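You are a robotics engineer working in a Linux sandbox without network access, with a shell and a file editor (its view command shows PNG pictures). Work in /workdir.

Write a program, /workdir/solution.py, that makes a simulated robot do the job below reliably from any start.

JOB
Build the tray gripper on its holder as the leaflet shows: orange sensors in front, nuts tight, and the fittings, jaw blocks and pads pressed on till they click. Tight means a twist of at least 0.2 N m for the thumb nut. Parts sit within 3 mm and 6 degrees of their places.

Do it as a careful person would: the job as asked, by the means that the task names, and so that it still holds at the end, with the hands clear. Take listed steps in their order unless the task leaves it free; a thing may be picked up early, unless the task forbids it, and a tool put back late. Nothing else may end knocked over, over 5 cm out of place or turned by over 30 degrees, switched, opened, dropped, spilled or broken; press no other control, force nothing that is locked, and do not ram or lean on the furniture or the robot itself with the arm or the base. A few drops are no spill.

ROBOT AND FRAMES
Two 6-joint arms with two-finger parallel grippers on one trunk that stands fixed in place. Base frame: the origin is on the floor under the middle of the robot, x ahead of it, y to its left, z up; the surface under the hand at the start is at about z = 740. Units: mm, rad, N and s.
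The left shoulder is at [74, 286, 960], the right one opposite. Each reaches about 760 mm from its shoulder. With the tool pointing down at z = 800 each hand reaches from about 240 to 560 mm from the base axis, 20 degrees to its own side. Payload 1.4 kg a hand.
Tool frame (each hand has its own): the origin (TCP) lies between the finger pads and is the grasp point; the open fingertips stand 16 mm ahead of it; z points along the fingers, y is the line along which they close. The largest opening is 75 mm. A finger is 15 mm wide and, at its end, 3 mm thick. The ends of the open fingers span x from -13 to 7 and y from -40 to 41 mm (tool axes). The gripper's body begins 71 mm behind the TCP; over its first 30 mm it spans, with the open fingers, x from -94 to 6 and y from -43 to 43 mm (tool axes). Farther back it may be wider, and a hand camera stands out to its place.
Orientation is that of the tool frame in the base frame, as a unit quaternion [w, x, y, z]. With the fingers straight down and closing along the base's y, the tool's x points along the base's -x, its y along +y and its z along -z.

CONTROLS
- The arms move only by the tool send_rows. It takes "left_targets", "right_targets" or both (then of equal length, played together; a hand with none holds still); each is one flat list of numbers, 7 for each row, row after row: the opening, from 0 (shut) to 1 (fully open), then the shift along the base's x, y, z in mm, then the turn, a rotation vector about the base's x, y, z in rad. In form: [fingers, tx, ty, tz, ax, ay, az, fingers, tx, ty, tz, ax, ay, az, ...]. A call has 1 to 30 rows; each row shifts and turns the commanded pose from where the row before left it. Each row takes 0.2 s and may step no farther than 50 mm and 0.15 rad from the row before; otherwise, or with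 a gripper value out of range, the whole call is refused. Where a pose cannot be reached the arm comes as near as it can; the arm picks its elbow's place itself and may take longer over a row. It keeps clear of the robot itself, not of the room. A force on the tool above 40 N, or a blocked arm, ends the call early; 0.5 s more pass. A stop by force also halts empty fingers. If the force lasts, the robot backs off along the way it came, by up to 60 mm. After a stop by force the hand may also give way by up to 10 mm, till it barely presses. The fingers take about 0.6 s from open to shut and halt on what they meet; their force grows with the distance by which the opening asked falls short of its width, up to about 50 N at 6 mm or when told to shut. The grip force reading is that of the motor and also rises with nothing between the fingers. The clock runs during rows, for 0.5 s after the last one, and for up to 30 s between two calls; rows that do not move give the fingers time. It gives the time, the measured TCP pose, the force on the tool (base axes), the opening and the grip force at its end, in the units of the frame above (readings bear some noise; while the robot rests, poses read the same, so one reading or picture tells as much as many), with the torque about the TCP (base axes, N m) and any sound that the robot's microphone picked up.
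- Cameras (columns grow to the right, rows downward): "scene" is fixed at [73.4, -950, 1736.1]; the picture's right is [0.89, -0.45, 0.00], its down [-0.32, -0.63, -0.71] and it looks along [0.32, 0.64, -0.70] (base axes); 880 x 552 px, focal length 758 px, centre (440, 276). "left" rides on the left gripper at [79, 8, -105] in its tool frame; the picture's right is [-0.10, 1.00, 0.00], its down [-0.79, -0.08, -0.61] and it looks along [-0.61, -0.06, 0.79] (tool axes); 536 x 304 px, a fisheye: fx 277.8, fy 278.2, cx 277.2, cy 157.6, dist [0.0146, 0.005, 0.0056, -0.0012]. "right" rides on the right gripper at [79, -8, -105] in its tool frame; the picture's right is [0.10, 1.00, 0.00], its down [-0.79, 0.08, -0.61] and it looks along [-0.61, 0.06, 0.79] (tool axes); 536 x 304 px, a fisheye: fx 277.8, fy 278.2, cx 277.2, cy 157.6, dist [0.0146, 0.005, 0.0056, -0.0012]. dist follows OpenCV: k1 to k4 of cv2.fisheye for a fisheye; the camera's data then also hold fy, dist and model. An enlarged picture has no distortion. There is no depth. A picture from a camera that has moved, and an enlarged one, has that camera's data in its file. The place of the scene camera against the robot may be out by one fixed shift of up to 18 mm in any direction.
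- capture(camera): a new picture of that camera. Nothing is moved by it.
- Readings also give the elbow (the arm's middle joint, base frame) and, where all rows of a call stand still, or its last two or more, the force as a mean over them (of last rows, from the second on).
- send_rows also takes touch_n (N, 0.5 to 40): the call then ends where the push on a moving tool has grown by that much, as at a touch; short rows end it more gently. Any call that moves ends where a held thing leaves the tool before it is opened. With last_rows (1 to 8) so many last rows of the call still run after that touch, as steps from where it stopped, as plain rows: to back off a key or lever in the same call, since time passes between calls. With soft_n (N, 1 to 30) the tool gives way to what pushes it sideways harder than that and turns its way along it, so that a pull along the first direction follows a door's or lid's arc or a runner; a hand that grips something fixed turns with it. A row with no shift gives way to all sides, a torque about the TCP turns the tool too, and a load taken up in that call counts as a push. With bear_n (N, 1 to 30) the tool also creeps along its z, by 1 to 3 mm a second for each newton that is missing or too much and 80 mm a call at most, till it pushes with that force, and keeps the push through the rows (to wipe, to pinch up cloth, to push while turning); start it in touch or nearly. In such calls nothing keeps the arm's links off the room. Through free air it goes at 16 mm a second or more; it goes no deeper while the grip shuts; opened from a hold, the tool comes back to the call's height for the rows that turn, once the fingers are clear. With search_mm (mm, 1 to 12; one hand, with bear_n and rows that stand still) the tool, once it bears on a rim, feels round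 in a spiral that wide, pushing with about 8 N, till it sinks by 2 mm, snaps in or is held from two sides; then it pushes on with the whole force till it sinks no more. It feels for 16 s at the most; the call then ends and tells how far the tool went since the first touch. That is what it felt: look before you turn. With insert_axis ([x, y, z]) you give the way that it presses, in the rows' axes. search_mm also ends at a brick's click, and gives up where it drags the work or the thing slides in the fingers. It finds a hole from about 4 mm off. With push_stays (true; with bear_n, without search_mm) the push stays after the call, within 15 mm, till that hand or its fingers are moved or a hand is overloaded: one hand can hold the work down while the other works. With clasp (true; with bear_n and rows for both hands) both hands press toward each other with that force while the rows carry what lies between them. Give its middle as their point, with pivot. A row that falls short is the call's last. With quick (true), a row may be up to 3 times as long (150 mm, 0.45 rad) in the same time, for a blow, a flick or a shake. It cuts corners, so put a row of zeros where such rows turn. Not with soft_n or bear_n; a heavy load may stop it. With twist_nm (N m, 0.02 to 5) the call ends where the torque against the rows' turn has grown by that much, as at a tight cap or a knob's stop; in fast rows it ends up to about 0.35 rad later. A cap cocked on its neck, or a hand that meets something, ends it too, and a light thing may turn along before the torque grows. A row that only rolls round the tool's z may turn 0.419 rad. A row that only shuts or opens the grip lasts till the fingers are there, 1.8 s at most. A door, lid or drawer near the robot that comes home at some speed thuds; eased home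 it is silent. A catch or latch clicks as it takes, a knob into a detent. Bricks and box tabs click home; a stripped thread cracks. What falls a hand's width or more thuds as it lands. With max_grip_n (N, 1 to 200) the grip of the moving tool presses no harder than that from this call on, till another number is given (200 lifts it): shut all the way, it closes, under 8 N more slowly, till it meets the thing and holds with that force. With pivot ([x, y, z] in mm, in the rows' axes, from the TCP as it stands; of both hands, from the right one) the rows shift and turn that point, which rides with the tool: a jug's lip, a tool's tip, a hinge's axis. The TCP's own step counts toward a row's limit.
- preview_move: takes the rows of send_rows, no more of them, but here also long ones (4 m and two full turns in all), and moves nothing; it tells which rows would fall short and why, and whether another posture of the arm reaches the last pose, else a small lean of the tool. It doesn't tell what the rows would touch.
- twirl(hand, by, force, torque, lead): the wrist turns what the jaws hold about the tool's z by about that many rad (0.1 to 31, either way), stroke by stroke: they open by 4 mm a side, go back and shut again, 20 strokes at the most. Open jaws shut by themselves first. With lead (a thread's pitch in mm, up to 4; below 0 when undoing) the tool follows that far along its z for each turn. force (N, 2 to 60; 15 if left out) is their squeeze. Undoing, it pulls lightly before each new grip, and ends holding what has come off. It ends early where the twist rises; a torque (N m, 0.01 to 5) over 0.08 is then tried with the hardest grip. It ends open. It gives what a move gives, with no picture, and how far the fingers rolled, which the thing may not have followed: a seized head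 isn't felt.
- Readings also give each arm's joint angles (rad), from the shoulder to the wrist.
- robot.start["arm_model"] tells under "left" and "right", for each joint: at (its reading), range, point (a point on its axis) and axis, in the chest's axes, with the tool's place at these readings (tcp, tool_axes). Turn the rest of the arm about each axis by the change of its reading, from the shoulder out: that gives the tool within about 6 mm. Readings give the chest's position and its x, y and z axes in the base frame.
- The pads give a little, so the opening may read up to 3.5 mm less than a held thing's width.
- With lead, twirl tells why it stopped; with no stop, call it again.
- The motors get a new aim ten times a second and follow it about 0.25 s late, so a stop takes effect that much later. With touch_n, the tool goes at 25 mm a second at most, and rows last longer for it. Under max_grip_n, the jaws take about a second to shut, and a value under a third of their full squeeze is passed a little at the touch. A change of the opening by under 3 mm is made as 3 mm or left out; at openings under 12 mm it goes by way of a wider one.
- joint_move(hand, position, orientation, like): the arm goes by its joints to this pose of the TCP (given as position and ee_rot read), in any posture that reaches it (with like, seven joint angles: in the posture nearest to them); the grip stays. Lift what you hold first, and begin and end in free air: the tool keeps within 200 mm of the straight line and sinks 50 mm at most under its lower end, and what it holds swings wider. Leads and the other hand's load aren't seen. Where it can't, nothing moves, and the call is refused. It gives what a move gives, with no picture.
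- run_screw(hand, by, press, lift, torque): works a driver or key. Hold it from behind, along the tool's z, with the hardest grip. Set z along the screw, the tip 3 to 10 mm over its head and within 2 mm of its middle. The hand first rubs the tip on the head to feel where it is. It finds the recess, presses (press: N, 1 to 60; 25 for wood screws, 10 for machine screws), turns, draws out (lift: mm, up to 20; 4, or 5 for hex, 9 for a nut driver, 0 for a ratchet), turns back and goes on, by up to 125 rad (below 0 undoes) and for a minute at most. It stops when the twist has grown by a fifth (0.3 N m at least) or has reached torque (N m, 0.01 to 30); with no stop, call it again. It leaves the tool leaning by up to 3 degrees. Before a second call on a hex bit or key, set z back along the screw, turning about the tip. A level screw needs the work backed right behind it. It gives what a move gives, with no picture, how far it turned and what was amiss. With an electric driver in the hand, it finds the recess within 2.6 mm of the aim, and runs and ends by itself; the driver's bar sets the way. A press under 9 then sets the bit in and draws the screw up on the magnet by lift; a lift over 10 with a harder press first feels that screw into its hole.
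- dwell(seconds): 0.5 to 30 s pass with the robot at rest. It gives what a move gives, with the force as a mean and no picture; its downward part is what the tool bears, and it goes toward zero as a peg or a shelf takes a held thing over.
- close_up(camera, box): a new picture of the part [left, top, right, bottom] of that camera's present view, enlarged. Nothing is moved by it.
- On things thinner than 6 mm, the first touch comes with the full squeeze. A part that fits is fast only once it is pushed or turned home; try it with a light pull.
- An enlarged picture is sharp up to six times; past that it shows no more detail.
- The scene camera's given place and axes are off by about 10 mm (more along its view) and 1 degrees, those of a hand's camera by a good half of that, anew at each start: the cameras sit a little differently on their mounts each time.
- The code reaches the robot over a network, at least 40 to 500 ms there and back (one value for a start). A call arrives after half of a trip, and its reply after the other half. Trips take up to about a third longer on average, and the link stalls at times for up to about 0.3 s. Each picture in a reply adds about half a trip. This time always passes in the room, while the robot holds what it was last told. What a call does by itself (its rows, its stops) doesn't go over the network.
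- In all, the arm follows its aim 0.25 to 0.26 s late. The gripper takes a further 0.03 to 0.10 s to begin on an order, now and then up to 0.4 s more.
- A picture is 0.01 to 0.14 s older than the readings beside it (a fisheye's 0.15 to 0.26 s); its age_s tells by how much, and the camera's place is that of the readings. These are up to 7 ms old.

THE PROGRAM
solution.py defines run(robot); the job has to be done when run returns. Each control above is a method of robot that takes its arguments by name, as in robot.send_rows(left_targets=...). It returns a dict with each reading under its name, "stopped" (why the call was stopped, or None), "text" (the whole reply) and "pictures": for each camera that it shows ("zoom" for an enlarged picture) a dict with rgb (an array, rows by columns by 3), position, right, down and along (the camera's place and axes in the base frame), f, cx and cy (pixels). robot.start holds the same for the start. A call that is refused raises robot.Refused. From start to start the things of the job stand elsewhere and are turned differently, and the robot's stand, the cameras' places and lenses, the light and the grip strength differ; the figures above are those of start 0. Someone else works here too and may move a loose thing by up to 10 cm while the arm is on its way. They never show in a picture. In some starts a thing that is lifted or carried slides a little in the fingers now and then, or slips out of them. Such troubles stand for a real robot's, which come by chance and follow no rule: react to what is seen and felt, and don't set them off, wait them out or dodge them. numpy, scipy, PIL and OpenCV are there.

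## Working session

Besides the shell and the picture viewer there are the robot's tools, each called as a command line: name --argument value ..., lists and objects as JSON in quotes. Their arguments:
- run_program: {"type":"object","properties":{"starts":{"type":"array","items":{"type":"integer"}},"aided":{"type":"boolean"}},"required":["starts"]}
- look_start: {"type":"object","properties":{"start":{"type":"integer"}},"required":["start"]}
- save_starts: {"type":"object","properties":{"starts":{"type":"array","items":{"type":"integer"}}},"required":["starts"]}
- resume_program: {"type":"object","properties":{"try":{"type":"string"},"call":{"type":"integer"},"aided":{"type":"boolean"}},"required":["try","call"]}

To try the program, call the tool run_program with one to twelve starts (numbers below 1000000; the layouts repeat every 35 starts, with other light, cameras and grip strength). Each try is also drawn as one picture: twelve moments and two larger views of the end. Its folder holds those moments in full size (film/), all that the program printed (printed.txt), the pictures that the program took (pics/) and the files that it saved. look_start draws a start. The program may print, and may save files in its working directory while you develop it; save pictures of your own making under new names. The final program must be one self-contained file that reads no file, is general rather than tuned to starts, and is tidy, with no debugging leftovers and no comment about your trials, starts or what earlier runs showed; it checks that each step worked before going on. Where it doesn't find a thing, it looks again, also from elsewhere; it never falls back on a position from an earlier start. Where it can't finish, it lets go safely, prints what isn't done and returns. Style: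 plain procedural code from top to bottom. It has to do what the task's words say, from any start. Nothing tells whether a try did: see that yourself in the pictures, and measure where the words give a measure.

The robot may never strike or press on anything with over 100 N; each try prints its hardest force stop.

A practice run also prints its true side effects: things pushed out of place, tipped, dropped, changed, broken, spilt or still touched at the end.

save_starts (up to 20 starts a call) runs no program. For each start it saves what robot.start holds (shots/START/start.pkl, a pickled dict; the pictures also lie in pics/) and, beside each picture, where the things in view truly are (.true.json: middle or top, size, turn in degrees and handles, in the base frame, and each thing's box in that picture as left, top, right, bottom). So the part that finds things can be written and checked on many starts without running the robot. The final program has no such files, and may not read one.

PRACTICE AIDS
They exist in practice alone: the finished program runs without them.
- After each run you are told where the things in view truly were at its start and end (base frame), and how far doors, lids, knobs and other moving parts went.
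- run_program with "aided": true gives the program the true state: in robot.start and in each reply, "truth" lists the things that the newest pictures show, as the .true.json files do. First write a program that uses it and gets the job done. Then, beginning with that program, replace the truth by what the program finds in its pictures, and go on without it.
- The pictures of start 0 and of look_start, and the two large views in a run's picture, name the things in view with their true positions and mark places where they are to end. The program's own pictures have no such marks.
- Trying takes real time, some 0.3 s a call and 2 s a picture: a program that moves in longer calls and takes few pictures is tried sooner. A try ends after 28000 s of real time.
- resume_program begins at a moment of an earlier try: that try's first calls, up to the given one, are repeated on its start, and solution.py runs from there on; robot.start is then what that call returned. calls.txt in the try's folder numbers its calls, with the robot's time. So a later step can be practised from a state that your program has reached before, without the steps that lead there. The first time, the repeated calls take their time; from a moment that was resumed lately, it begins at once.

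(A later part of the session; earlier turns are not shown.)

run_program --starts '[35,37,38,39,40,43,44,45,46,51,53,54]' --aided true

```text
start 35: the program ran to its end; ended at 1239 s after 716 calls; force stops 0; side effects: none; picture: runs/027_start35/film.png
truly, at the start (base frame, mm): adapter plate middle [550.0, 69.0, 745.0], turned 164.0 degrees; gripper head middle [370.0, 222.0, 760.0], turned 110.0 degrees; dowel pin middle [256.0, -340.0, 755.0], turned 124.0 degrees; finger plate middle [490.0, -243.0, 799.0], turned -90.0 degrees; lock pin middle [435.0, -374.0, 764.0], turned 90.0 degrees; tray sensor middle [301.0, -354.0, 768.0], turned -90.0 degrees; rubber buffer middle [252.0, -224.0, 757.0], turned -43.0 degrees; dowel pin middle [384.0, -195.0, 755.0], turned 56.0 degrees; finger plate middle [490.0, -286.0, 799.0], turned -90.0 degrees; lock pin middle [435.0, -426.0, 764.0], turned 90.0 degrees; tray sensor middle [349.0, -354.0, 768.0], turned -90.0 degrees; rubber buffer middle [527.0, -151.0, 756.0], turned -81.0 degrees; thumb nut middle [318.0, -47.0, 747.0], turned -47.0 degrees; air fitting middle [301.0, -306.0, 763.0], turned -90.0 degrees; jaw block middle [586.0, 166.0, 756.0], turned -90.0 degrees; finger pad middle [567.0, -321.0, 749.0], turned 140.0 degrees
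truly, at the end (base frame, mm): adapter plate middle [429.0, -49.0, 785.0], turned -90.0 degrees; gripper head middle [429.0, -50.0, 810.0], turned -90.0 degrees; finger plate middle [429.0, 25.0, 889.0], turned -89.0 degrees; lock pin middle [430.0, 33.0, 844.0], turned 177.0 degrees; tray sensor middle [382.0, 24.0, 865.0], turned -87.0 degrees; rubber buffer middle [476.0, 26.0, 858.0], turned -36.0 degrees; finger plate middle [429.0, -125.0, 889.0], turned -90.0 degrees; lock pin middle [429.0, -133.0, 844.0], turned 169.0 degrees; tray sensor middle [382.0, -125.0, 865.0], turned -90.0 degrees; rubber buffer middle [477.0, -125.0, 858.0], turned -94.0 degrees; thumb nut middle [430.0, -92.0, 829.0], turned -85.0 degrees; air fitting middle [423.0, -36.0, 827.0], turned -59.0 degrees; jaw block middle [429.0, -125.0, 838.0], turned -90.0 degrees; finger pad middle [429.0, 25.0, 943.0], turned 92.0 degrees; thumb nut middle [430.0, -8.0, 829.0], turned 107.0 degrees; air fitting middle [423.0, -64.0, 827.0], turned -30.0 degrees
The tray gripper is built.
missing []
real 2367 s, clock 1228, calls 716, pics 247

start 37: the program ran to its end; ended at 1055 s after 704 calls; force stops 0; side effects: none; picture: runs/027_start37/film.png
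truly, at the start (base frame, mm): adapter plate middle [596.0, 23.0, 745.0], turned -151.0 degrees; gripper head middle [442.0, 385.0, 760.0], turned 97.0 degrees; dowel pin middle [349.0, -51.0, 755.0], turned -63.0 degrees; finger plate middle [540.0, -193.0, 799.0], turned -90.0 degrees; lock pin middle [485.0, -324.0, 764.0], turned 90.0 degrees; tray sensor middle [351.0, -304.0, 768.0], turned -90.0 degrees; rubber buffer middle [475.0, -163.0, 757.0], turned -26.0 degrees; dowel pin middle [294.0, 37.0, 755.0], turned 69.0 degrees; finger plate middle [540.0, -236.0, 799.0], turned -90.0 degrees; lock pin middle [485.0, -376.0, 764.0], turned 90.0 degrees; tray sensor middle [399.0, -304.0, 768.0], turned -90.0 degrees; rubber buffer middle [546.0, -128.0, 756.0], turned -173.0 degrees; thumb nut middle [305.0, 83.0, 747.0], turned -139.0 degrees; air fitting middle [351.0, -256.0, 763.0], turned -90.0 degrees; jaw block middle [495.0, 236.0, 756.0], turned -67.0 degrees; finger pad middle [607.0, -313.0, 749.0], turned -105.0 degrees
truly, at the end (base frame, mm): adapter plate middle [480.0, 0.0, 785.0], turned -90.0 degrees; gripper head middle [480.0, 1.0, 810.0], turned -90.0 degrees; dowel pin middle [495.0, -13.0, 783.0], turned -58.0 degrees; finger plate middle [479.0, -74.0, 889.0], turned -90.0 degrees; lock pin middle [480.0, 84.0, 844.0], turned -180.0 degrees; tray sensor middle [433.0, 75.0, 865.0], turned 1.0 degrees; rubber buffer middle [526.0, -75.0, 858.0], turned -28.0 degrees; dowel pin middle [495.0, 13.0, 783.0], turned 101.0 degrees; finger plate middle [480.0, 76.0, 889.0], turned -89.0 degrees; lock pin middle [479.0, -82.0, 844.0], turned 170.0 degrees; tray sensor middle [432.0, -74.0, 865.0], turned -91.0 degrees; rubber buffer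 middle [527.0, 76.0, 858.0], turned -170.0 degrees; thumb nut middle [480.0, -42.0, 829.0], turned 176.0 degrees; air fitting middle [474.0, 15.0, 827.0], turned 29.0 degrees; jaw block middle [479.0, -74.0, 838.0], turned -91.0 degrees; finger pad middle [479.0, -74.0, 943.0], turned -91.0 degrees
The tray gripper is built.
missing []
real 2106 s, clock 1048, calls 704, pics 244

start 38: the program ran to its end; ended at 1202 s after 754 calls; force stops 0; side effects: none; picture: runs/027_start38/film.png
truly, at the start (base frame, mm): adapter plate middle [344.0, 410.0, 745.0], turned -93.0 degrees; gripper head middle [368.0, 258.0, 760.0], turned -171.0 degrees; dowel pin middle [627.0, -161.0, 755.0], turned -6.0 degrees; finger plate middle [490.0, -143.0, 799.0], turned -90.0 degrees; lock pin middle [435.0, -274.0, 764.0], turned 90.0 degrees; tray sensor middle [301.0, -254.0, 768.0], turned -90.0 degrees; rubber buffer middle [588.0, -4.0, 757.0], turned -121.0 degrees; dowel pin middle [512.0, -289.0, 755.0], turned -174.0 degrees; finger plate middle [490.0, -187.0, 799.0], turned -90.0 degrees; lock pin middle [435.0, -326.0, 764.0], turned 90.0 degrees; tray sensor middle [349.0, -254.0, 768.0], turned -90.0 degrees; rubber buffer middle [554.0, -86.0, 756.0], turned 79.0 degrees; thumb nut middle [258.0, 159.0, 747.0], turned 36.0 degrees; air fitting middle [301.0, -206.0, 763.0], turned -90.0 degrees; jaw block middle [593.0, 206.0, 752.0], turned -7.0 degrees; finger pad middle [582.0, -283.0, 749.0], turned -97.0 degrees
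truly, at the end (base frame, mm): adapter plate middle [430.0, 50.0, 785.0], turned -90.0 degrees; gripper head middle [430.0, 49.0, 810.0], turned -90.0 degrees; finger plate middle [430.0, 124.0, 889.0], turned -90.0 degrees; lock pin middle [431.0, 133.0, 844.0], turned 170.0 degrees; tray sensor middle [383.0, 125.0, 865.0], turned -90.0 degrees; rubber buffer middle [477.0, 124.0, 858.0], turned -123.0 degrees; finger plate middle [430.0, -26.0, 889.0], turned -90.0 degrees; lock pin middle [430.0, -33.0, 844.0], turned 177.0 degrees; tray sensor middle [383.0, -26.0, 865.0], turned -90.0 degrees; rubber buffer middle [477.0, -26.0, 858.0], turned 88.0 degrees; thumb nut middle [430.0, 92.0, 829.0], turned -15.0 degrees; air fitting middle [425.0, 63.0, 827.0], turned 30.0 degrees; jaw block middle [431.0, 124.0, 838.0], turned 90.0 degrees; finger pad middle [430.0, -26.0, 943.0], turned -90.0 degrees; thumb nut middle [430.0, 8.0, 829.0], turned 142.0 degrees; air fitting middle [424.0, 35.0, 827.0], turned -90.0 degrees
The tray gripper is built.
missing []
real 2292 s, clock 1196, calls 754, pics 260

start 39: the program ran to its end; ended at 1280 s after 754 calls; force stops 0; side effects: none; picture: runs/027_start39/film.png
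truly, at the start (base frame, mm): adapter plate middle [481.0, 344.0, 745.0], turned -93.0 degrees; gripper head middle [320.0, 190.0, 760.0], turned -98.0 degrees; dowel pin middle [271.0, -46.0, 755.0], turned 162.0 degrees; finger plate middle [490.0, -243.0, 799.0], turned -90.0 degrees; lock pin middle [435.0, -374.0, 764.0], turned 90.0 degrees; tray sensor middle [301.0, -354.0, 768.0], turned -90.0 degrees; rubber buffer middle [409.0, -164.0, 757.0], turned -11.0 degrees; dowel pin middle [527.0, -82.0, 755.0], turned 66.0 degrees; finger plate middle [490.0, -286.0, 799.0], turned -90.0 degrees; lock pin middle [435.0, -426.0, 764.0], turned 90.0 degrees; tray sensor middle [349.0, -354.0, 768.0], turned -90.0 degrees; rubber buffer middle [668.0, -339.0, 756.0], turned 107.0 degrees; thumb nut middle [271.0, 50.0, 747.0], turned -15.0 degrees; air fitting middle [301.0, -306.0, 763.0], turned -90.0 degrees; jaw block middle [510.0, 86.0, 752.0], turned 14.0 degrees; finger pad middle [477.0, -322.0, 749.0], turned -89.0 degrees
truly, at the end (base frame, mm): adapter plate middle [429.0, -49.0, 785.0], turned -90.0 degrees; gripper head middle [430.0, -49.0, 810.0], turned -90.0 degrees; dowel pin middle [445.0, -63.0, 783.0], turned 167.0 degrees; finger plate middle [430.0, 26.0, 889.0], turned -89.0 degrees; lock pin middle [431.0, 33.0, 844.0], turned 171.0 degrees; tray sensor middle [383.0, 25.0, 865.0], turned -89.0 degrees; rubber buffer middle [477.0, 26.0, 858.0], turned 7.0 degrees; dowel pin middle [445.0, -37.0, 783.0], turned 58.0 degrees; finger plate middle [429.0, -125.0, 889.0], turned -90.0 degrees; lock pin middle [429.0, -132.0, 844.0], turned 11.0 degrees; tray sensor middle [382.0, -125.0, 865.0], turned -89.0 degrees; rubber buffer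 middle [476.0, -124.0, 858.0], turned 101.0 degrees; thumb nut middle [430.0, -92.0, 829.0], turned -38.0 degrees; air fitting middle [424.0, -35.0, 827.0], turned -15.0 degrees; jaw block middle [430.0, 26.0, 838.0], turned 91.0 degrees; finger pad middle [430.0, 26.0, 943.0], turned -88.0 degrees
The tray gripper is built.
missing []
real 2414 s, clock 1270, calls 754, pics 249

start 40: the program ran to its end; ended at 1265 s after 774 calls; force stops 0; side effects: none; picture: runs/027_start40/film.png
truly, at the start (base frame, mm): adapter plate middle [427.0, 452.0, 745.0], turned 31.0 degrees; gripper head middle [600.0, 238.0, 760.0], turned -173.0 degrees; dowel pin middle [395.0, -42.0, 755.0], turned 171.0 degrees; finger plate middle [590.0, -93.0, 799.0], turned -90.0 degrees; lock pin middle [535.0, -224.0, 764.0], turned 90.0 degrees; tray sensor middle [401.0, -204.0, 768.0], turned -90.0 degrees; rubber buffer middle [611.0, -262.0, 757.0], turned 70.0 degrees; dowel pin middle [503.0, -144.0, 755.0], turned -56.0 degrees; finger plate middle [590.0, -137.0, 799.0], turned -90.0 degrees; lock pin middle [535.0, -276.0, 764.0], turned 90.0 degrees; tray sensor middle [449.0, -204.0, 768.0], turned -90.0 degrees; rubber buffer middle [355.0, 103.0, 756.0], turned 32.0 degrees; thumb nut middle [358.0, 183.0, 747.0], turned 127.0 degrees; air fitting middle [401.0, -156.0, 763.0], turned -90.0 degrees; jaw block middle [595.0, 359.0, 756.0], turned -115.0 degrees; finger pad middle [705.0, -231.0, 749.0], turned -93.0 degrees
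truly, at the end (base frame, mm): adapter plate middle [531.0, 100.0, 785.0], turned -90.0 degrees; gripper head middle [530.0, 100.0, 810.0], turned -90.0 degrees; dowel pin middle [545.0, 87.0, 783.0], turned -175.0 degrees; finger plate middle [530.0, 175.0, 889.0], turned -89.0 degrees; lock pin middle [530.0, 183.0, 844.0], turned 12.0 degrees; tray sensor middle [483.0, 174.0, 865.0], turned -89.0 degrees; rubber buffer middle [577.0, 176.0, 858.0], turned 174.0 degrees; finger plate middle [531.0, 25.0, 889.0], turned -90.0 degrees; lock pin middle [530.0, 17.0, 844.0], turned 10.0 degrees; tray sensor middle [483.0, 25.0, 865.0], turned -90.0 degrees; rubber buffer middle [577.0, 25.0, 858.0], turned 89.0 degrees; thumb nut middle [530.0, 142.0, 829.0], turned 107.0 degrees; air fitting middle [524.0, 86.0, 827.0], turned -91.0 degrees; jaw block middle [530.0, 25.0, 838.0], turned -90.0 degrees; finger pad middle [530.0, 175.0, 943.0], turned 91.0 degrees; thumb nut middle [530.0, 58.0, 829.0], turned -136.0 degrees
The tray gripper is built.
missing []
real 2445 s, clock 1259, calls 774, pics 260

start 43: the program ran to its end; ended at 1236 s after 799 calls; force stops 1, the hardest at 40 N; side effects: none; picture: runs/027_start43/film.png
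truly, at the start (base frame, mm): adapter plate middle [451.0, 301.0, 745.0], turned -79.0 degrees; gripper head middle [261.0, 171.0, 760.0], turned 88.0 degrees; dowel pin middle [360.0, -226.0, 755.0], turned -40.0 degrees; finger plate middle [490.0, -243.0, 799.0], turned -90.0 degrees; lock pin middle [435.0, -374.0, 764.0], turned 90.0 degrees; tray sensor middle [301.0, -354.0, 768.0], turned -90.0 degrees; rubber buffer middle [418.0, -317.0, 757.0], turned -168.0 degrees; dowel pin middle [473.0, 65.0, 755.0], turned 93.0 degrees; finger plate middle [490.0, -286.0, 799.0], turned -90.0 degrees; lock pin middle [435.0, -426.0, 764.0], turned 90.0 degrees; tray sensor middle [349.0, -354.0, 768.0], turned -90.0 degrees; rubber buffer middle [362.0, -154.0, 756.0], turned 161.0 degrees; thumb nut middle [403.0, 66.0, 747.0], turned -42.0 degrees; air fitting middle [301.0, -306.0, 763.0], turned -90.0 degrees; jaw block middle [504.0, 151.0, 752.0], turned -36.0 degrees; finger pad middle [527.0, -351.0, 749.0], turned 121.0 degrees
truly, at the end (base frame, mm): adapter plate middle [430.0, -49.0, 785.0], turned -90.0 degrees; gripper head middle [430.0, -50.0, 810.0], turned -91.0 degrees; finger plate middle [430.0, -125.0, 889.0], turned -90.0 degrees; lock pin middle [431.0, 33.0, 844.0], turned 176.0 degrees; tray sensor middle [384.0, 24.0, 865.0], turned -8.0 degrees; rubber buffer middle [476.0, -124.0, 858.0], turned -150.0 degrees; dowel pin middle [445.0, -63.0, 783.0], turned 89.0 degrees; finger plate middle [431.0, 25.0, 889.0], turned -90.0 degrees; lock pin middle [430.0, -133.0, 844.0], turned 172.0 degrees; tray sensor middle [382.0, -125.0, 865.0], turned -90.0 degrees; rubber buffer middle [478.0, 25.0, 858.0], turned 156.0 degrees;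 thumb nut middle [430.0, -8.0, 829.0], turned -75.0 degrees; air fitting middle [424.0, -36.0, 827.0], turned -84.0 degrees; jaw block middle [431.0, 25.0, 838.0], turned 90.0 degrees; finger pad middle [430.0, -125.0, 943.0], turned 90.0 degrees; thumb nut middle [430.0, -92.0, 829.0], turned -111.0 degrees
The tray gripper is built.
missing []
real 2403 s, clock 1230, calls 799, pics 275

start 44: the program ran to its end; ended at 1303 s after 689 calls; force stops 0; side effects: none; picture: runs/027_start44/film.png
truly, at the start (base frame, mm): adapter plate middle [561.0, 116.0, 745.0], turned -67.0 degrees; gripper head middle [386.0, 232.0, 760.0], turned 88.0 degrees; dowel pin middle [316.0, -486.0, 755.0], turned -33.0 degrees; finger plate middle [490.0, -193.0, 799.0], turned -90.0 degrees; lock pin middle [435.0, -324.0, 764.0], turned 90.0 degrees; tray sensor middle [301.0, -304.0, 768.0], turned -90.0 degrees; rubber buffer middle [236.0, -314.0, 757.0], turned -18.0 degrees; dowel pin middle [517.0, -90.0, 755.0], turned 99.0 degrees; finger plate middle [490.0, -236.0, 799.0], turned -90.0 degrees; lock pin middle [435.0, -376.0, 764.0], turned 90.0 degrees; tray sensor middle [349.0, -304.0, 768.0], turned -90.0 degrees; rubber buffer middle [317.0, -158.0, 751.0], turned -179.0 degrees; thumb nut middle [265.0, 10.0, 747.0], turned 63.0 degrees; air fitting middle [301.0, -256.0, 763.0], turned -90.0 degrees; jaw block middle [492.0, 214.0, 756.0], turned -96.0 degrees; finger pad middle [613.0, -213.0, 749.0], turned -4.0 degrees
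truly, at the end (base frame, mm): adapter plate middle [429.0, 0.0, 785.0], turned -90.0 degrees; gripper head middle [429.0, 1.0, 810.0], turned -90.0 degrees; finger plate middle [430.0, 76.0, 889.0], turned -90.0 degrees; lock pin middle [429.0, 83.0, 844.0], turned 177.0 degrees; tray sensor middle [382.0, 76.0, 865.0], turned 0.0 degrees; rubber buffer middle [477.0, -74.0, 858.0], turned -25.0 degrees; finger plate middle [429.0, -74.0, 889.0], turned -90.0 degrees; lock pin middle [430.0, -82.0, 844.0], turned 178.0 degrees; tray sensor middle [382.0, -75.0, 865.0], turned -89.0 degrees; rubber buffer middle [476.0, 75.0, 858.0], turned -8.0 degrees; thumb nut middle [430.0, -42.0, 829.0], turned 10.0 degrees; air fitting middle [423.0, 15.0, 827.0], turned -45.0 degrees; jaw block middle [430.0, -74.0, 838.0], turned -90.0 degrees; finger pad middle [430.0, 76.0, 943.0], turned -90.0 degrees; thumb nut middle [430.0, 42.0, 829.0], turned 60.0 degrees; air fitting middle [423.0, -13.0, 827.0], turned -90.0 degrees
The tray gripper is built.
missing []
real 2340 s, clock 1303, calls 689, pics 243

start 45: the program ran to its end; ended at 1092 s after 697 calls; force stops 0; side effects: none; picture: runs/027_start45/film.png
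truly, at the start (base frame, mm): adapter plate middle [359.0, 277.0, 745.0], turned -89.0 degrees; gripper head middle [267.0, 205.0, 760.0], turned -85.0 degrees; dowel pin middle [406.0, -257.0, 755.0], turned -18.0 degrees; finger plate middle [490.0, -193.0, 799.0], turned -90.0 degrees; lock pin middle [435.0, -324.0, 764.0], turned 90.0 degrees; tray sensor middle [301.0, -304.0, 768.0], turned -90.0 degrees; rubber buffer middle [253.0, -210.0, 757.0], turned 84.0 degrees; dowel pin middle [283.0, -15.0, 755.0], turned -13.0 degrees; finger plate middle [490.0, -237.0, 799.0], turned -90.0 degrees; lock pin middle [435.0, -376.0, 764.0], turned 90.0 degrees; tray sensor middle [349.0, -304.0, 768.0], turned -90.0 degrees; rubber buffer middle [590.0, -426.0, 756.0], turned 145.0 degrees; thumb nut middle [341.0, 92.0, 747.0], turned -68.0 degrees; air fitting middle [301.0, -256.0, 763.0], turned -90.0 degrees; jaw block middle [492.0, 203.0, 752.0], turned -50.0 degrees; finger pad middle [664.0, -205.0, 749.0], turned -76.0 degrees
truly, at the end (base frame, mm): adapter plate middle [430.0, -1.0, 785.0], turned -90.0 degrees; gripper head middle [430.0, 0.0, 810.0], turned -90.0 degrees; dowel pin middle [445.0, 13.0, 783.0], turned -9.0 degrees; finger plate middle [430.0, 75.0, 889.0], turned -90.0 degrees; lock pin middle [430.0, 84.0, 844.0], turned 177.0 degrees; tray sensor middle [382.0, 75.0, 865.0], turned -15.0 degrees; rubber buffer middle [476.0, -74.0, 858.0], turned 86.0 degrees; dowel pin middle [445.0, -13.0, 783.0], turned -20.0 degrees; finger plate middle [429.0, -75.0, 889.0], turned -89.0 degrees; lock pin middle [430.0, -82.0, 844.0], turned 9.0 degrees; tray sensor middle [383.0, -75.0, 865.0], turned -90.0 degrees; rubber buffer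 middle [476.0, 75.0, 858.0], turned -169.0 degrees; thumb nut middle [430.0, 42.0, 829.0], turned -83.0 degrees; air fitting middle [424.0, 14.0, 827.0], turned -15.0 degrees; jaw block middle [430.0, 75.0, 838.0], turned -90.0 degrees; finger pad middle [430.0, 75.0, 943.0], turned -90.0 degrees
The tray gripper is built.
missing []
real 2158 s, clock 1084, calls 697, pics 240

start 46: the program ran to its end; ended at 1235 s after 776 calls; force stops 1, the hardest at 40 N; side effects: none; picture: runs/027_start46/film.png
truly, at the start (base frame, mm): adapter plate middle [412.0, 328.0, 745.0], turned -51.0 degrees; gripper head middle [517.0, 162.0, 760.0], turned 174.0 degrees; dowel pin middle [424.0, -123.0, 755.0], turned 110.0 degrees; finger plate middle [540.0, -143.0, 799.0], turned -90.0 degrees; lock pin middle [485.0, -274.0, 764.0], turned 90.0 degrees; tray sensor middle [351.0, -254.0, 768.0], turned -90.0 degrees; rubber buffer middle [305.0, -290.0, 757.0], turned -63.0 degrees; dowel pin middle [489.0, -182.0, 755.0], turned -125.0 degrees; finger plate middle [540.0, -187.0, 799.0], turned -90.0 degrees; lock pin middle [485.0, -326.0, 764.0], turned 90.0 degrees; tray sensor middle [399.0, -254.0, 768.0], turned -90.0 degrees; rubber buffer middle [326.0, -91.0, 756.0], turned 159.0 degrees; thumb nut middle [346.0, 114.0, 747.0], turned -71.0 degrees; air fitting middle [351.0, -206.0, 763.0], turned -90.0 degrees; jaw block middle [667.0, 233.0, 756.0], turned -96.0 degrees; finger pad middle [651.0, -228.0, 749.0], turned 106.0 degrees
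truly, at the end (base frame, mm): adapter plate middle [479.0, 51.0, 785.0], turned -90.0 degrees; gripper head middle [480.0, 51.0, 810.0], turned -90.0 degrees; finger plate middle [481.0, 125.0, 889.0], turned -90.0 degrees; lock pin middle [481.0, 133.0, 844.0], turned 2.0 degrees; tray sensor middle [433.0, 126.0, 865.0], turned -93.0 degrees; rubber buffer middle [527.0, 126.0, 858.0], turned -64.0 degrees; finger plate middle [479.0, -25.0, 889.0], turned -90.0 degrees; lock pin middle [480.0, -32.0, 844.0], turned 171.0 degrees; tray sensor middle [432.0, -25.0, 865.0], turned -90.0 degrees; rubber buffer middle [526.0, -24.0, 858.0], turned 110.0 degrees; thumb nut middle [480.0, 92.0, 829.0], turned -125.0 degrees; air fitting middle [474.0, 65.0, 827.0], turned 6.0 degrees; jaw block middle [480.0, 126.0, 838.0], turned -90.0 degrees; finger pad middle [481.0, 125.0, 943.0], turned -91.0 degrees; thumb nut middle [480.0, 8.0, 829.0], turned -43.0 degrees; air fitting middle [474.0, 37.0, 827.0], turned -103.0 degrees
The tray gripper is built.
missing []
real 2447 s, clock 1228, calls 776, pics 261

start 51: the program ran to its end; ended at 1266 s after 808 calls; force stops 0; side effects: none; picture: runs/027_start51/film.png
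truly, at the start (base frame, mm): adapter plate middle [493.0, 396.0, 745.0], turned 75.0 degrees; gripper head middle [325.0, 327.0, 760.0], turned 87.0 degrees; dowel pin middle [351.0, 127.0, 755.0], turned -133.0 degrees; finger plate middle [540.0, -143.0, 799.0], turned -90.0 degrees; lock pin middle [485.0, -274.0, 764.0], turned 90.0 degrees; tray sensor middle [351.0, -254.0, 768.0], turned -90.0 degrees; rubber buffer middle [484.0, -147.0, 757.0], turned -22.0 degrees; dowel pin middle [341.0, 179.0, 755.0], turned 61.0 degrees; finger plate middle [540.0, -187.0, 799.0], turned -90.0 degrees; lock pin middle [485.0, -326.0, 764.0], turned 90.0 degrees; tray sensor middle [399.0, -254.0, 768.0], turned -90.0 degrees; rubber buffer middle [365.0, -419.0, 756.0], turned -38.0 degrees; thumb nut middle [425.0, 192.0, 747.0], turned -87.0 degrees; air fitting middle [351.0, -206.0, 763.0], turned -90.0 degrees; jaw block middle [589.0, 34.0, 752.0], turned 179.0 degrees; finger pad middle [567.0, -254.0, 749.0], turned -79.0 degrees
truly, at the end (base frame, mm): adapter plate middle [479.0, 50.0, 785.0], turned -90.0 degrees; gripper head middle [480.0, 50.0, 810.0], turned -90.0 degrees; dowel pin middle [495.0, 37.0, 783.0], turned -83.0 degrees; finger plate middle [480.0, 125.0, 889.0], turned -90.0 degrees; lock pin middle [480.0, 133.0, 844.0], turned 2.0 degrees; tray sensor middle [433.0, 125.0, 865.0], turned -90.0 degrees; rubber buffer middle [527.0, 124.0, 858.0], turned 12.0 degrees; finger plate middle [479.0, -25.0, 889.0], turned -91.0 degrees; lock pin middle [479.0, -33.0, 844.0], turned 11.0 degrees; tray sensor middle [432.0, -25.0, 865.0], turned -61.0 degrees; rubber buffer middle [526.0, -26.0, 858.0], turned -40.0 degrees; thumb nut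 middle [480.0, 92.0, 829.0], turned -135.0 degrees; air fitting middle [474.0, 64.0, 827.0], turned -120.0 degrees; jaw block middle [480.0, 125.0, 838.0], turned -90.0 degrees; finger pad middle [479.0, -25.0, 943.0], turned -91.0 degrees; thumb nut middle [480.0, 8.0, 829.0], turned 15.0 degrees
The tray gripper is built.
missing []
real 2519 s, clock 1262, calls 808, pics 311

start 53: the program ran to its end; ended at 1377 s after 876 calls; force stops 0; side effects: none; picture: runs/027_start53/film.png
truly, at the start (base frame, mm): adapter plate middle [388.0, 324.0, 745.0], turned 162.0 degrees; gripper head middle [340.0, 464.0, 760.0], turned 176.0 degrees; dowel pin middle [398.0, -309.0, 755.0], turned 46.0 degrees; finger plate middle [490.0, -43.0, 799.0], turned -90.0 degrees; lock pin middle [435.0, -174.0, 764.0], turned 90.0 degrees; tray sensor middle [301.0, -154.0, 768.0], turned -90.0 degrees; rubber buffer middle [632.0, -246.0, 757.0], turned 148.0 degrees; dowel pin middle [245.0, -106.0, 755.0], turned 154.0 degrees; finger plate middle [490.0, -87.0, 799.0], turned -90.0 degrees; lock pin middle [435.0, -226.0, 764.0], turned 90.0 degrees; tray sensor middle [349.0, -154.0, 768.0], turned -90.0 degrees; rubber buffer middle [251.0, 109.0, 756.0], turned -151.0 degrees; thumb nut middle [295.0, 276.0, 747.0], turned -77.0 degrees; air fitting middle [301.0, -106.0, 763.0], turned -90.0 degrees; jaw block middle [530.0, 248.0, 752.0], turned -178.0 degrees; finger pad middle [523.0, -184.0, 749.0], turned -82.0 degrees
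truly, at the end (base frame, mm): adapter plate middle [429.0, 150.0, 785.0], turned -90.0 degrees; gripper head middle [429.0, 151.0, 810.0], turned -90.0 degrees; finger plate middle [430.0, 76.0, 889.0], turned -90.0 degrees; lock pin middle [430.0, 233.0, 844.0], turned 177.0 degrees; tray sensor middle [382.0, 76.0, 865.0], turned -90.0 degrees; rubber buffer middle [477.0, 226.0, 858.0], turned 169.0 degrees; finger plate middle [429.0, 226.0, 889.0], turned -90.0 degrees; lock pin middle [430.0, 68.0, 844.0], turned 3.0 degrees; tray sensor middle [382.0, 225.0, 865.0], turned -89.0 degrees; rubber buffer middle [476.0, 76.0, 858.0], turned -115.0 degrees; thumb nut middle [430.0, 192.0, 829.0], turned -105.0 degrees; air fitting middle [423.0, 137.0, 827.0], turned -90.0 degrees; jaw block middle [429.0, 76.0, 838.0], turned 90.0 degrees; finger pad middle [430.0, 76.0, 943.0], turned -90.0 degrees; thumb nut middle [430.0, 108.0, 829.0], turned -96.0 degrees; air fitting middle [423.0, 165.0, 827.0], turned -105.0 degrees
The tray gripper is built.
missing []
real 2734 s, clock 1370, calls 876, pics 290

start 54: the program ran to its end; ended at 1263 s after 818 calls; force stops 3, the hardest at 45 N; side effects: none; picture: runs/027_start54/film.png
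truly, at the start (base frame, mm): adapter plate middle [684.0, 168.0, 745.0], turned -136.0 degrees; gripper head middle [418.0, 418.0, 760.0], turned 142.0 degrees; dowel pin middle [523.0, 262.0, 755.0], turned 159.0 degrees; finger plate middle [590.0, -43.0, 799.0], turned -90.0 degrees; lock pin middle [535.0, -174.0, 764.0], turned 90.0 degrees; tray sensor middle [401.0, -154.0, 768.0], turned -90.0 degrees; rubber buffer middle [503.0, -198.0, 760.0], turned -71.0 degrees; dowel pin middle [551.0, -280.0, 755.0], turned 81.0 degrees; finger plate middle [590.0, -86.0, 799.0], turned -90.0 degrees; tray sensor middle [449.0, -154.0, 768.0], turned -90.0 degrees; rubber buffer middle [351.0, -91.0, 756.0], turned 164.0 degrees; thumb nut middle [449.0, 175.0, 747.0], turned -79.0 degrees; air fitting middle [401.0, -106.0, 763.0], turned -90.0 degrees; jaw block middle [692.0, 333.0, 756.0], turned -79.0 degrees; finger pad middle [639.0, -130.0, 749.0], turned 117.0 degrees; thumb nut middle [368.0, 167.0, 747.0], turned -90.0 degrees
truly, at the end (base frame, mm): adapter plate middle [530.0, 150.0, 785.0], turned -89.0 degrees; gripper head middle [530.0, 150.0, 810.0], turned -89.0 degrees; dowel pin middle [545.0, 137.0, 783.0], turned 151.0 degrees; finger plate middle [529.0, 225.0, 889.0], turned -91.0 degrees; lock pin middle [529.0, 232.0, 844.0], turned 170.0 degrees; tray sensor middle [482.0, 225.0, 865.0], turned -91.0 degrees; rubber buffer middle [576.0, 224.0, 858.0], turned -75.0 degrees; dowel pin middle [545.0, 163.0, 783.0], turned 77.0 degrees; finger plate middle [531.0, 76.0, 889.0], turned -89.0 degrees; lock pin middle [531.0, 67.0, 844.0], turned 10.0 degrees; tray sensor middle [484.0, 74.0, 865.0], turned -120.0 degrees; rubber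 buffer middle [578.0, 75.0, 858.0], turned -165.0 degrees; thumb nut middle [530.0, 192.0, 829.0], turned -73.0 degrees; air fitting middle [524.0, 135.0, 827.0], turned -112.0 degrees; jaw block middle [531.0, 75.0, 838.0], turned -89.0 degrees; finger pad middle [531.0, 78.0, 943.0], turned 91.0 degrees
The tray gripper is built.
missing []
real 2436 s, clock 1258, calls 818, pics 271
```

```bash
cd /workdir; cp -r src dev/src_027; cp solution.py dev/good_027.py; for s in 35 37 38 39 40 43 44 45 46 51 53 54; do python3 dev/sm.py 027_start$s/ | sed 's/ sk0,0//g; s/GO_AND_SEE/G/g; s/ !check_load(c[0-9]*)//g; s/the held thing left the tool[^)]*/SLIP/g; s/ row [0-9]*://g' | grep -v "!review" | grep -E "==|!|FORGET|STOP|PRESS|NUDGE|FEEL|FALLEN|pop|STRAI|survey.*G" | cut -c1-330; done
```

```text
== 027_start35
jaw c329 p115: [l t36s0>t36s0] STOP(c341 SLIP) FORGET(jaw c341) !travel(c341) !bring(c341) !install(c341) G FOUND [l t36s0>t36s0] L4.84 p0.96 L0.52 <snap> L-0.8 @[-0. -0.1 0.1] y-0.2 t0.4  147s
== 027_start37
== 027_start38
dowel c66 p38: [r t27s0>t27s0] L2.66 p1.24 @[-0. 0. 2.3] y-0.0 t2.3 PRESS_ON_TOP @[0.1 -0. -0.4] y0.0 t0.6  78s
nut c211 p83: [l t9s0>t9s0] FORGET(nut c215) - !take(c215) G FOUND [l t-9s0>t-9s0] L13.3 L8.53 p6.06 @[-0.2 0. 6.2] y-119.7 t0.4  285s
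== 027_start39
head c113 p49: [r t27s0>t27s0] L42.0 p29.2 L29.4 p29.0 FEEL p0.63 @[-0.1 0.1 0.2] y-0.4 t0.2  108s
jaw c318 p106: [l t36s0>t-54s0 LAY] [r t-54s0>t36s0] L6.36 L2.77 p1.42 L-0.2 L-0.8 L-2.5 L-5.7 @[0. -0. 1.3] y0.9 t0.4 PRESS_ON_TOP <snap> @[0. 0. 0.1] y0.7 t0.4  239s
pad c681 p220: [r t18s0>t18s0 sl1] !take(c683) [r t1s0>t0s0 sl2 LAY] !take(c692) [r t0s0>t0s0 sl2 LAY] !take(c701) [r t0s0>t0s0 sl2 LAY] NUDGE FORGET(pad c709) G FOUND [r t27s0>t27s0] L3.76 p1.68 L0.95 <snap> L-0.5 @[0. -0. -0.] y0.3 t0.5  160s
== 027_start40
head c106 p49: [l t27s0>t27s0 LAY] FORGET(head c108) - !take(c108) G FOUND [l t0s0>t0s0] STOP(c118 SLIP) FORGET(head c118) !take(c118) G FOUND [l t9s0>t9s0 LAY] STOP(c131 SLIP) FORGET(head c131) !travel(c131) !set_down(c131) G FOUND [l t-18s0>t-18s0] L44.9 L44.8 L46.0 L44.6 L45.5 p44.0 L43.6 p43.6 FEEL p-0.1 @[0. 0.2 0.2] y0.1 t
== 027_start43
dowel c38 p28: [r t9s0>t9s0] STOP(c43 the force on the tool passed its limit at 40 N (the r) !take(c44) [l t18s0>t18s0] L5.14 p2.7 L-0.0 p1.02 @[0. -0. 0.5] y0.0 t0.2  78s
adapter c98 p47: [l t18s0>t18s0] L53.4 L46.7 p39.3 L38.5 p39.6 FEEL p0.62 @[0.1 0.3 -0.1] y0.3 t0.2  86s
nut c240 p89: [l t0s0>t0s0] L13.5 L13.5 L13.6 L13.6 L13.5 p13.8 L13.6 p14.3 FEEL p13.8 L13.4 p13.9 !slide_in(c304) L5.9 p5.78 @[-0.1 0.1 6.2] y69.0 t0.3  450s
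sensor c577 p192: [r t9s0>t9s0] STOP(c586 SLIP) FORGET(sensor c586) !travel(c586) !bring(c586) !install(c586) G FALLEN [r t-9s0>t-9s0] L9.32 p0.33 @[0. -0.1 0.1] y0.0 t0.2  100s
== 027_start44
survey 156.3 p 35  G G - FALLEN
adapter c107 p54: [l t18s0>t18s0] L48.7 p39.4 L39.2 p38.9 FEEL p0.39 @[-0.5 0.3 -0. ] y0.2 t0.1  85s
== 027_start45
adapter c90 p45: [l t9s0>t9s0] L51.4 p39.2 L38.7 p38.9 FEEL p0.02 @[0.2 -0.2 0. ] y-0.0 t0.1  85s
== 027_start46
survey 118.5 p 30  G FALLEN
nut c234 p84: [l t-27s0>t51s0 LAY] FORGET(nut c236) - !take(c236) G FOUND [l t9s0>t9s0] L5.55 p5.56 @[-0.1 -0. 6. ] y-29.6 t0.0  290s
fitting c300 p101: [r t27s0>t27s0] L8.35 p1.74 L0.64 L-0.3 <snap> L-2.3 STOP(c328 the force on the tool passed its limit at 40 N (the r) @[0. 0. 0.] y-0.0 t0.2  98s
pad c677 p224: [r t36s0>t36s0 LAY] [l t18s0>t18s1] L9.65 L10.3 L11.0 L10.0 L10.8 p11.2 L11.0 p10.7 FEEL p9.02 L4.78 p0.6 L0.09 <snap> L-1.7 @[0.2 -0. -0.2] y-0.1 t0.2  307s
== 027_start51
survey 164.3 p 39  G G FALLEN
dowel c77 p47: NONE NUDGE !nudge(c77) FORGET(dowel c77) G - - - G - - - G - - - - G - - - G - - - G - - - - G - G FOUND [l t9s0>t9s0] L7.08 p1.14 @[0.1 0. 0.5] y-0.0 t0.4  324s
== 027_start53
jaw c317 p111: [l t36s0>t-54s0 LAY] [l t-27s0>t63s0] L3.8 p0.61 L-1.1 L-3.2 L-5.3 L-7.3 @[-0. 0. -1.8] y-0.3 t0.5 PRESS_ON_TOP G G G !look_at_seat(c389) FORGET(jaw c389) @[-434.6 -149.6 -789.6] y-0.1 t0.1 NOTSEEN !make_fast(c389) G FOUND [l t-27s0>t63s0 LAY] [l t-54s0>t36s0] L5.38 p0.79 L-0.3 <snap> L-1.8 @[-0.1 -0. 0.1] y-0.1 t
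jaw c438 p145: [l t36s0>t-54s0 LAY] [l t-27s0>t63s0] L6.33 L5.07 p0.08 L-0.9 L-1.9 L-4.8 L-7.0 @[-0. -0. 1.2] y0.5 t0.5 PRESS_ON_TOP G G G !look_at_seat(c509) FORGET(jaw c509) @[-433.7 -150.3 -789.8] y-0.1 t0.1 NOTSEEN !make_fast(c509) G FALLEN [l t-34s1>t63s0 LAY] [l t-54s0>t36s0] L4.7 p0.89 L0.48 <snap> L-1.2 @[0. 0. 0.1] y0.1
pin c709 p234: [r t-40s30>t-63s60] L24.1 L19.5 p9.88 L7.74 p8.33 L6.95 p8.55 L4.31 p6.29 @[-0. 0. 4.9] y0.0 t3.3 PRESS_ON_TOP @[0.1 -0.1 0.3] y0.0 t1.3  149s
== 027_start54
adapter c96 p46: NONE NUDGE FORGET(adapter c106) G FOUND NONE NUDGE FORGET(adapter c119) G FOUND [r t45s0>t45s0 LAY] [l t-9s0>t-9s0] L49.5 p39.3 L38.8 p39.2 FEEL p-0.0 @[0.3 0. 0.3] y-0.0 t0.3  182s
nut c197 p76: [l t18s0>t18s0] L6.25 p5.89 @[0.3 0.1 6.2] y-35.8 t0.3 STOP(c242 the force on the tool passed its limit at 40 N (the) STOP(c258 the force on the tool passed its limit at 41 N (the r) !tighten(c259)  337s
jaw c420 p134: [l t54s0>t54s0] L6.6 L2.89 p0.35 L0.46 L-0.7 L-1.5 STOP(c450 the force on the tool passed its limit at 45 N (the) L-2.5 @[-0.1 0.1 1. ] y-0.2 t0.7 PRESS_ON_TOP <snap> @[0. -0. 0.] y-1.4 t0.2  175s
```

```bash
cd /workdir; ls; wc -l src/*.py; ls runs | tail -15
```

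```text
build.py
cal
dev
falls
pics
runs
shots
snaps
solution.py
src
start0
surv
tmp
   105 src/10_frames.py
   211 src/20_shapes.py
   112 src/25_parts.py
    65 src/30_arm.py
   183 src/40_filter.py
   539 src/50_vision.py
   137 src/55_fallen.py
   436 src/60_plan.py
   288 src/70_motion.py
   473 src/80_work.py
   142 src/90_run.py
  2691 total
026_start15
026_start17
026_start8
027_start35
027_start37
027_start38
027_start39
027_start40
027_start43
027_start44
027_start45
027_start46
027_start51
027_start53
027_start54
```

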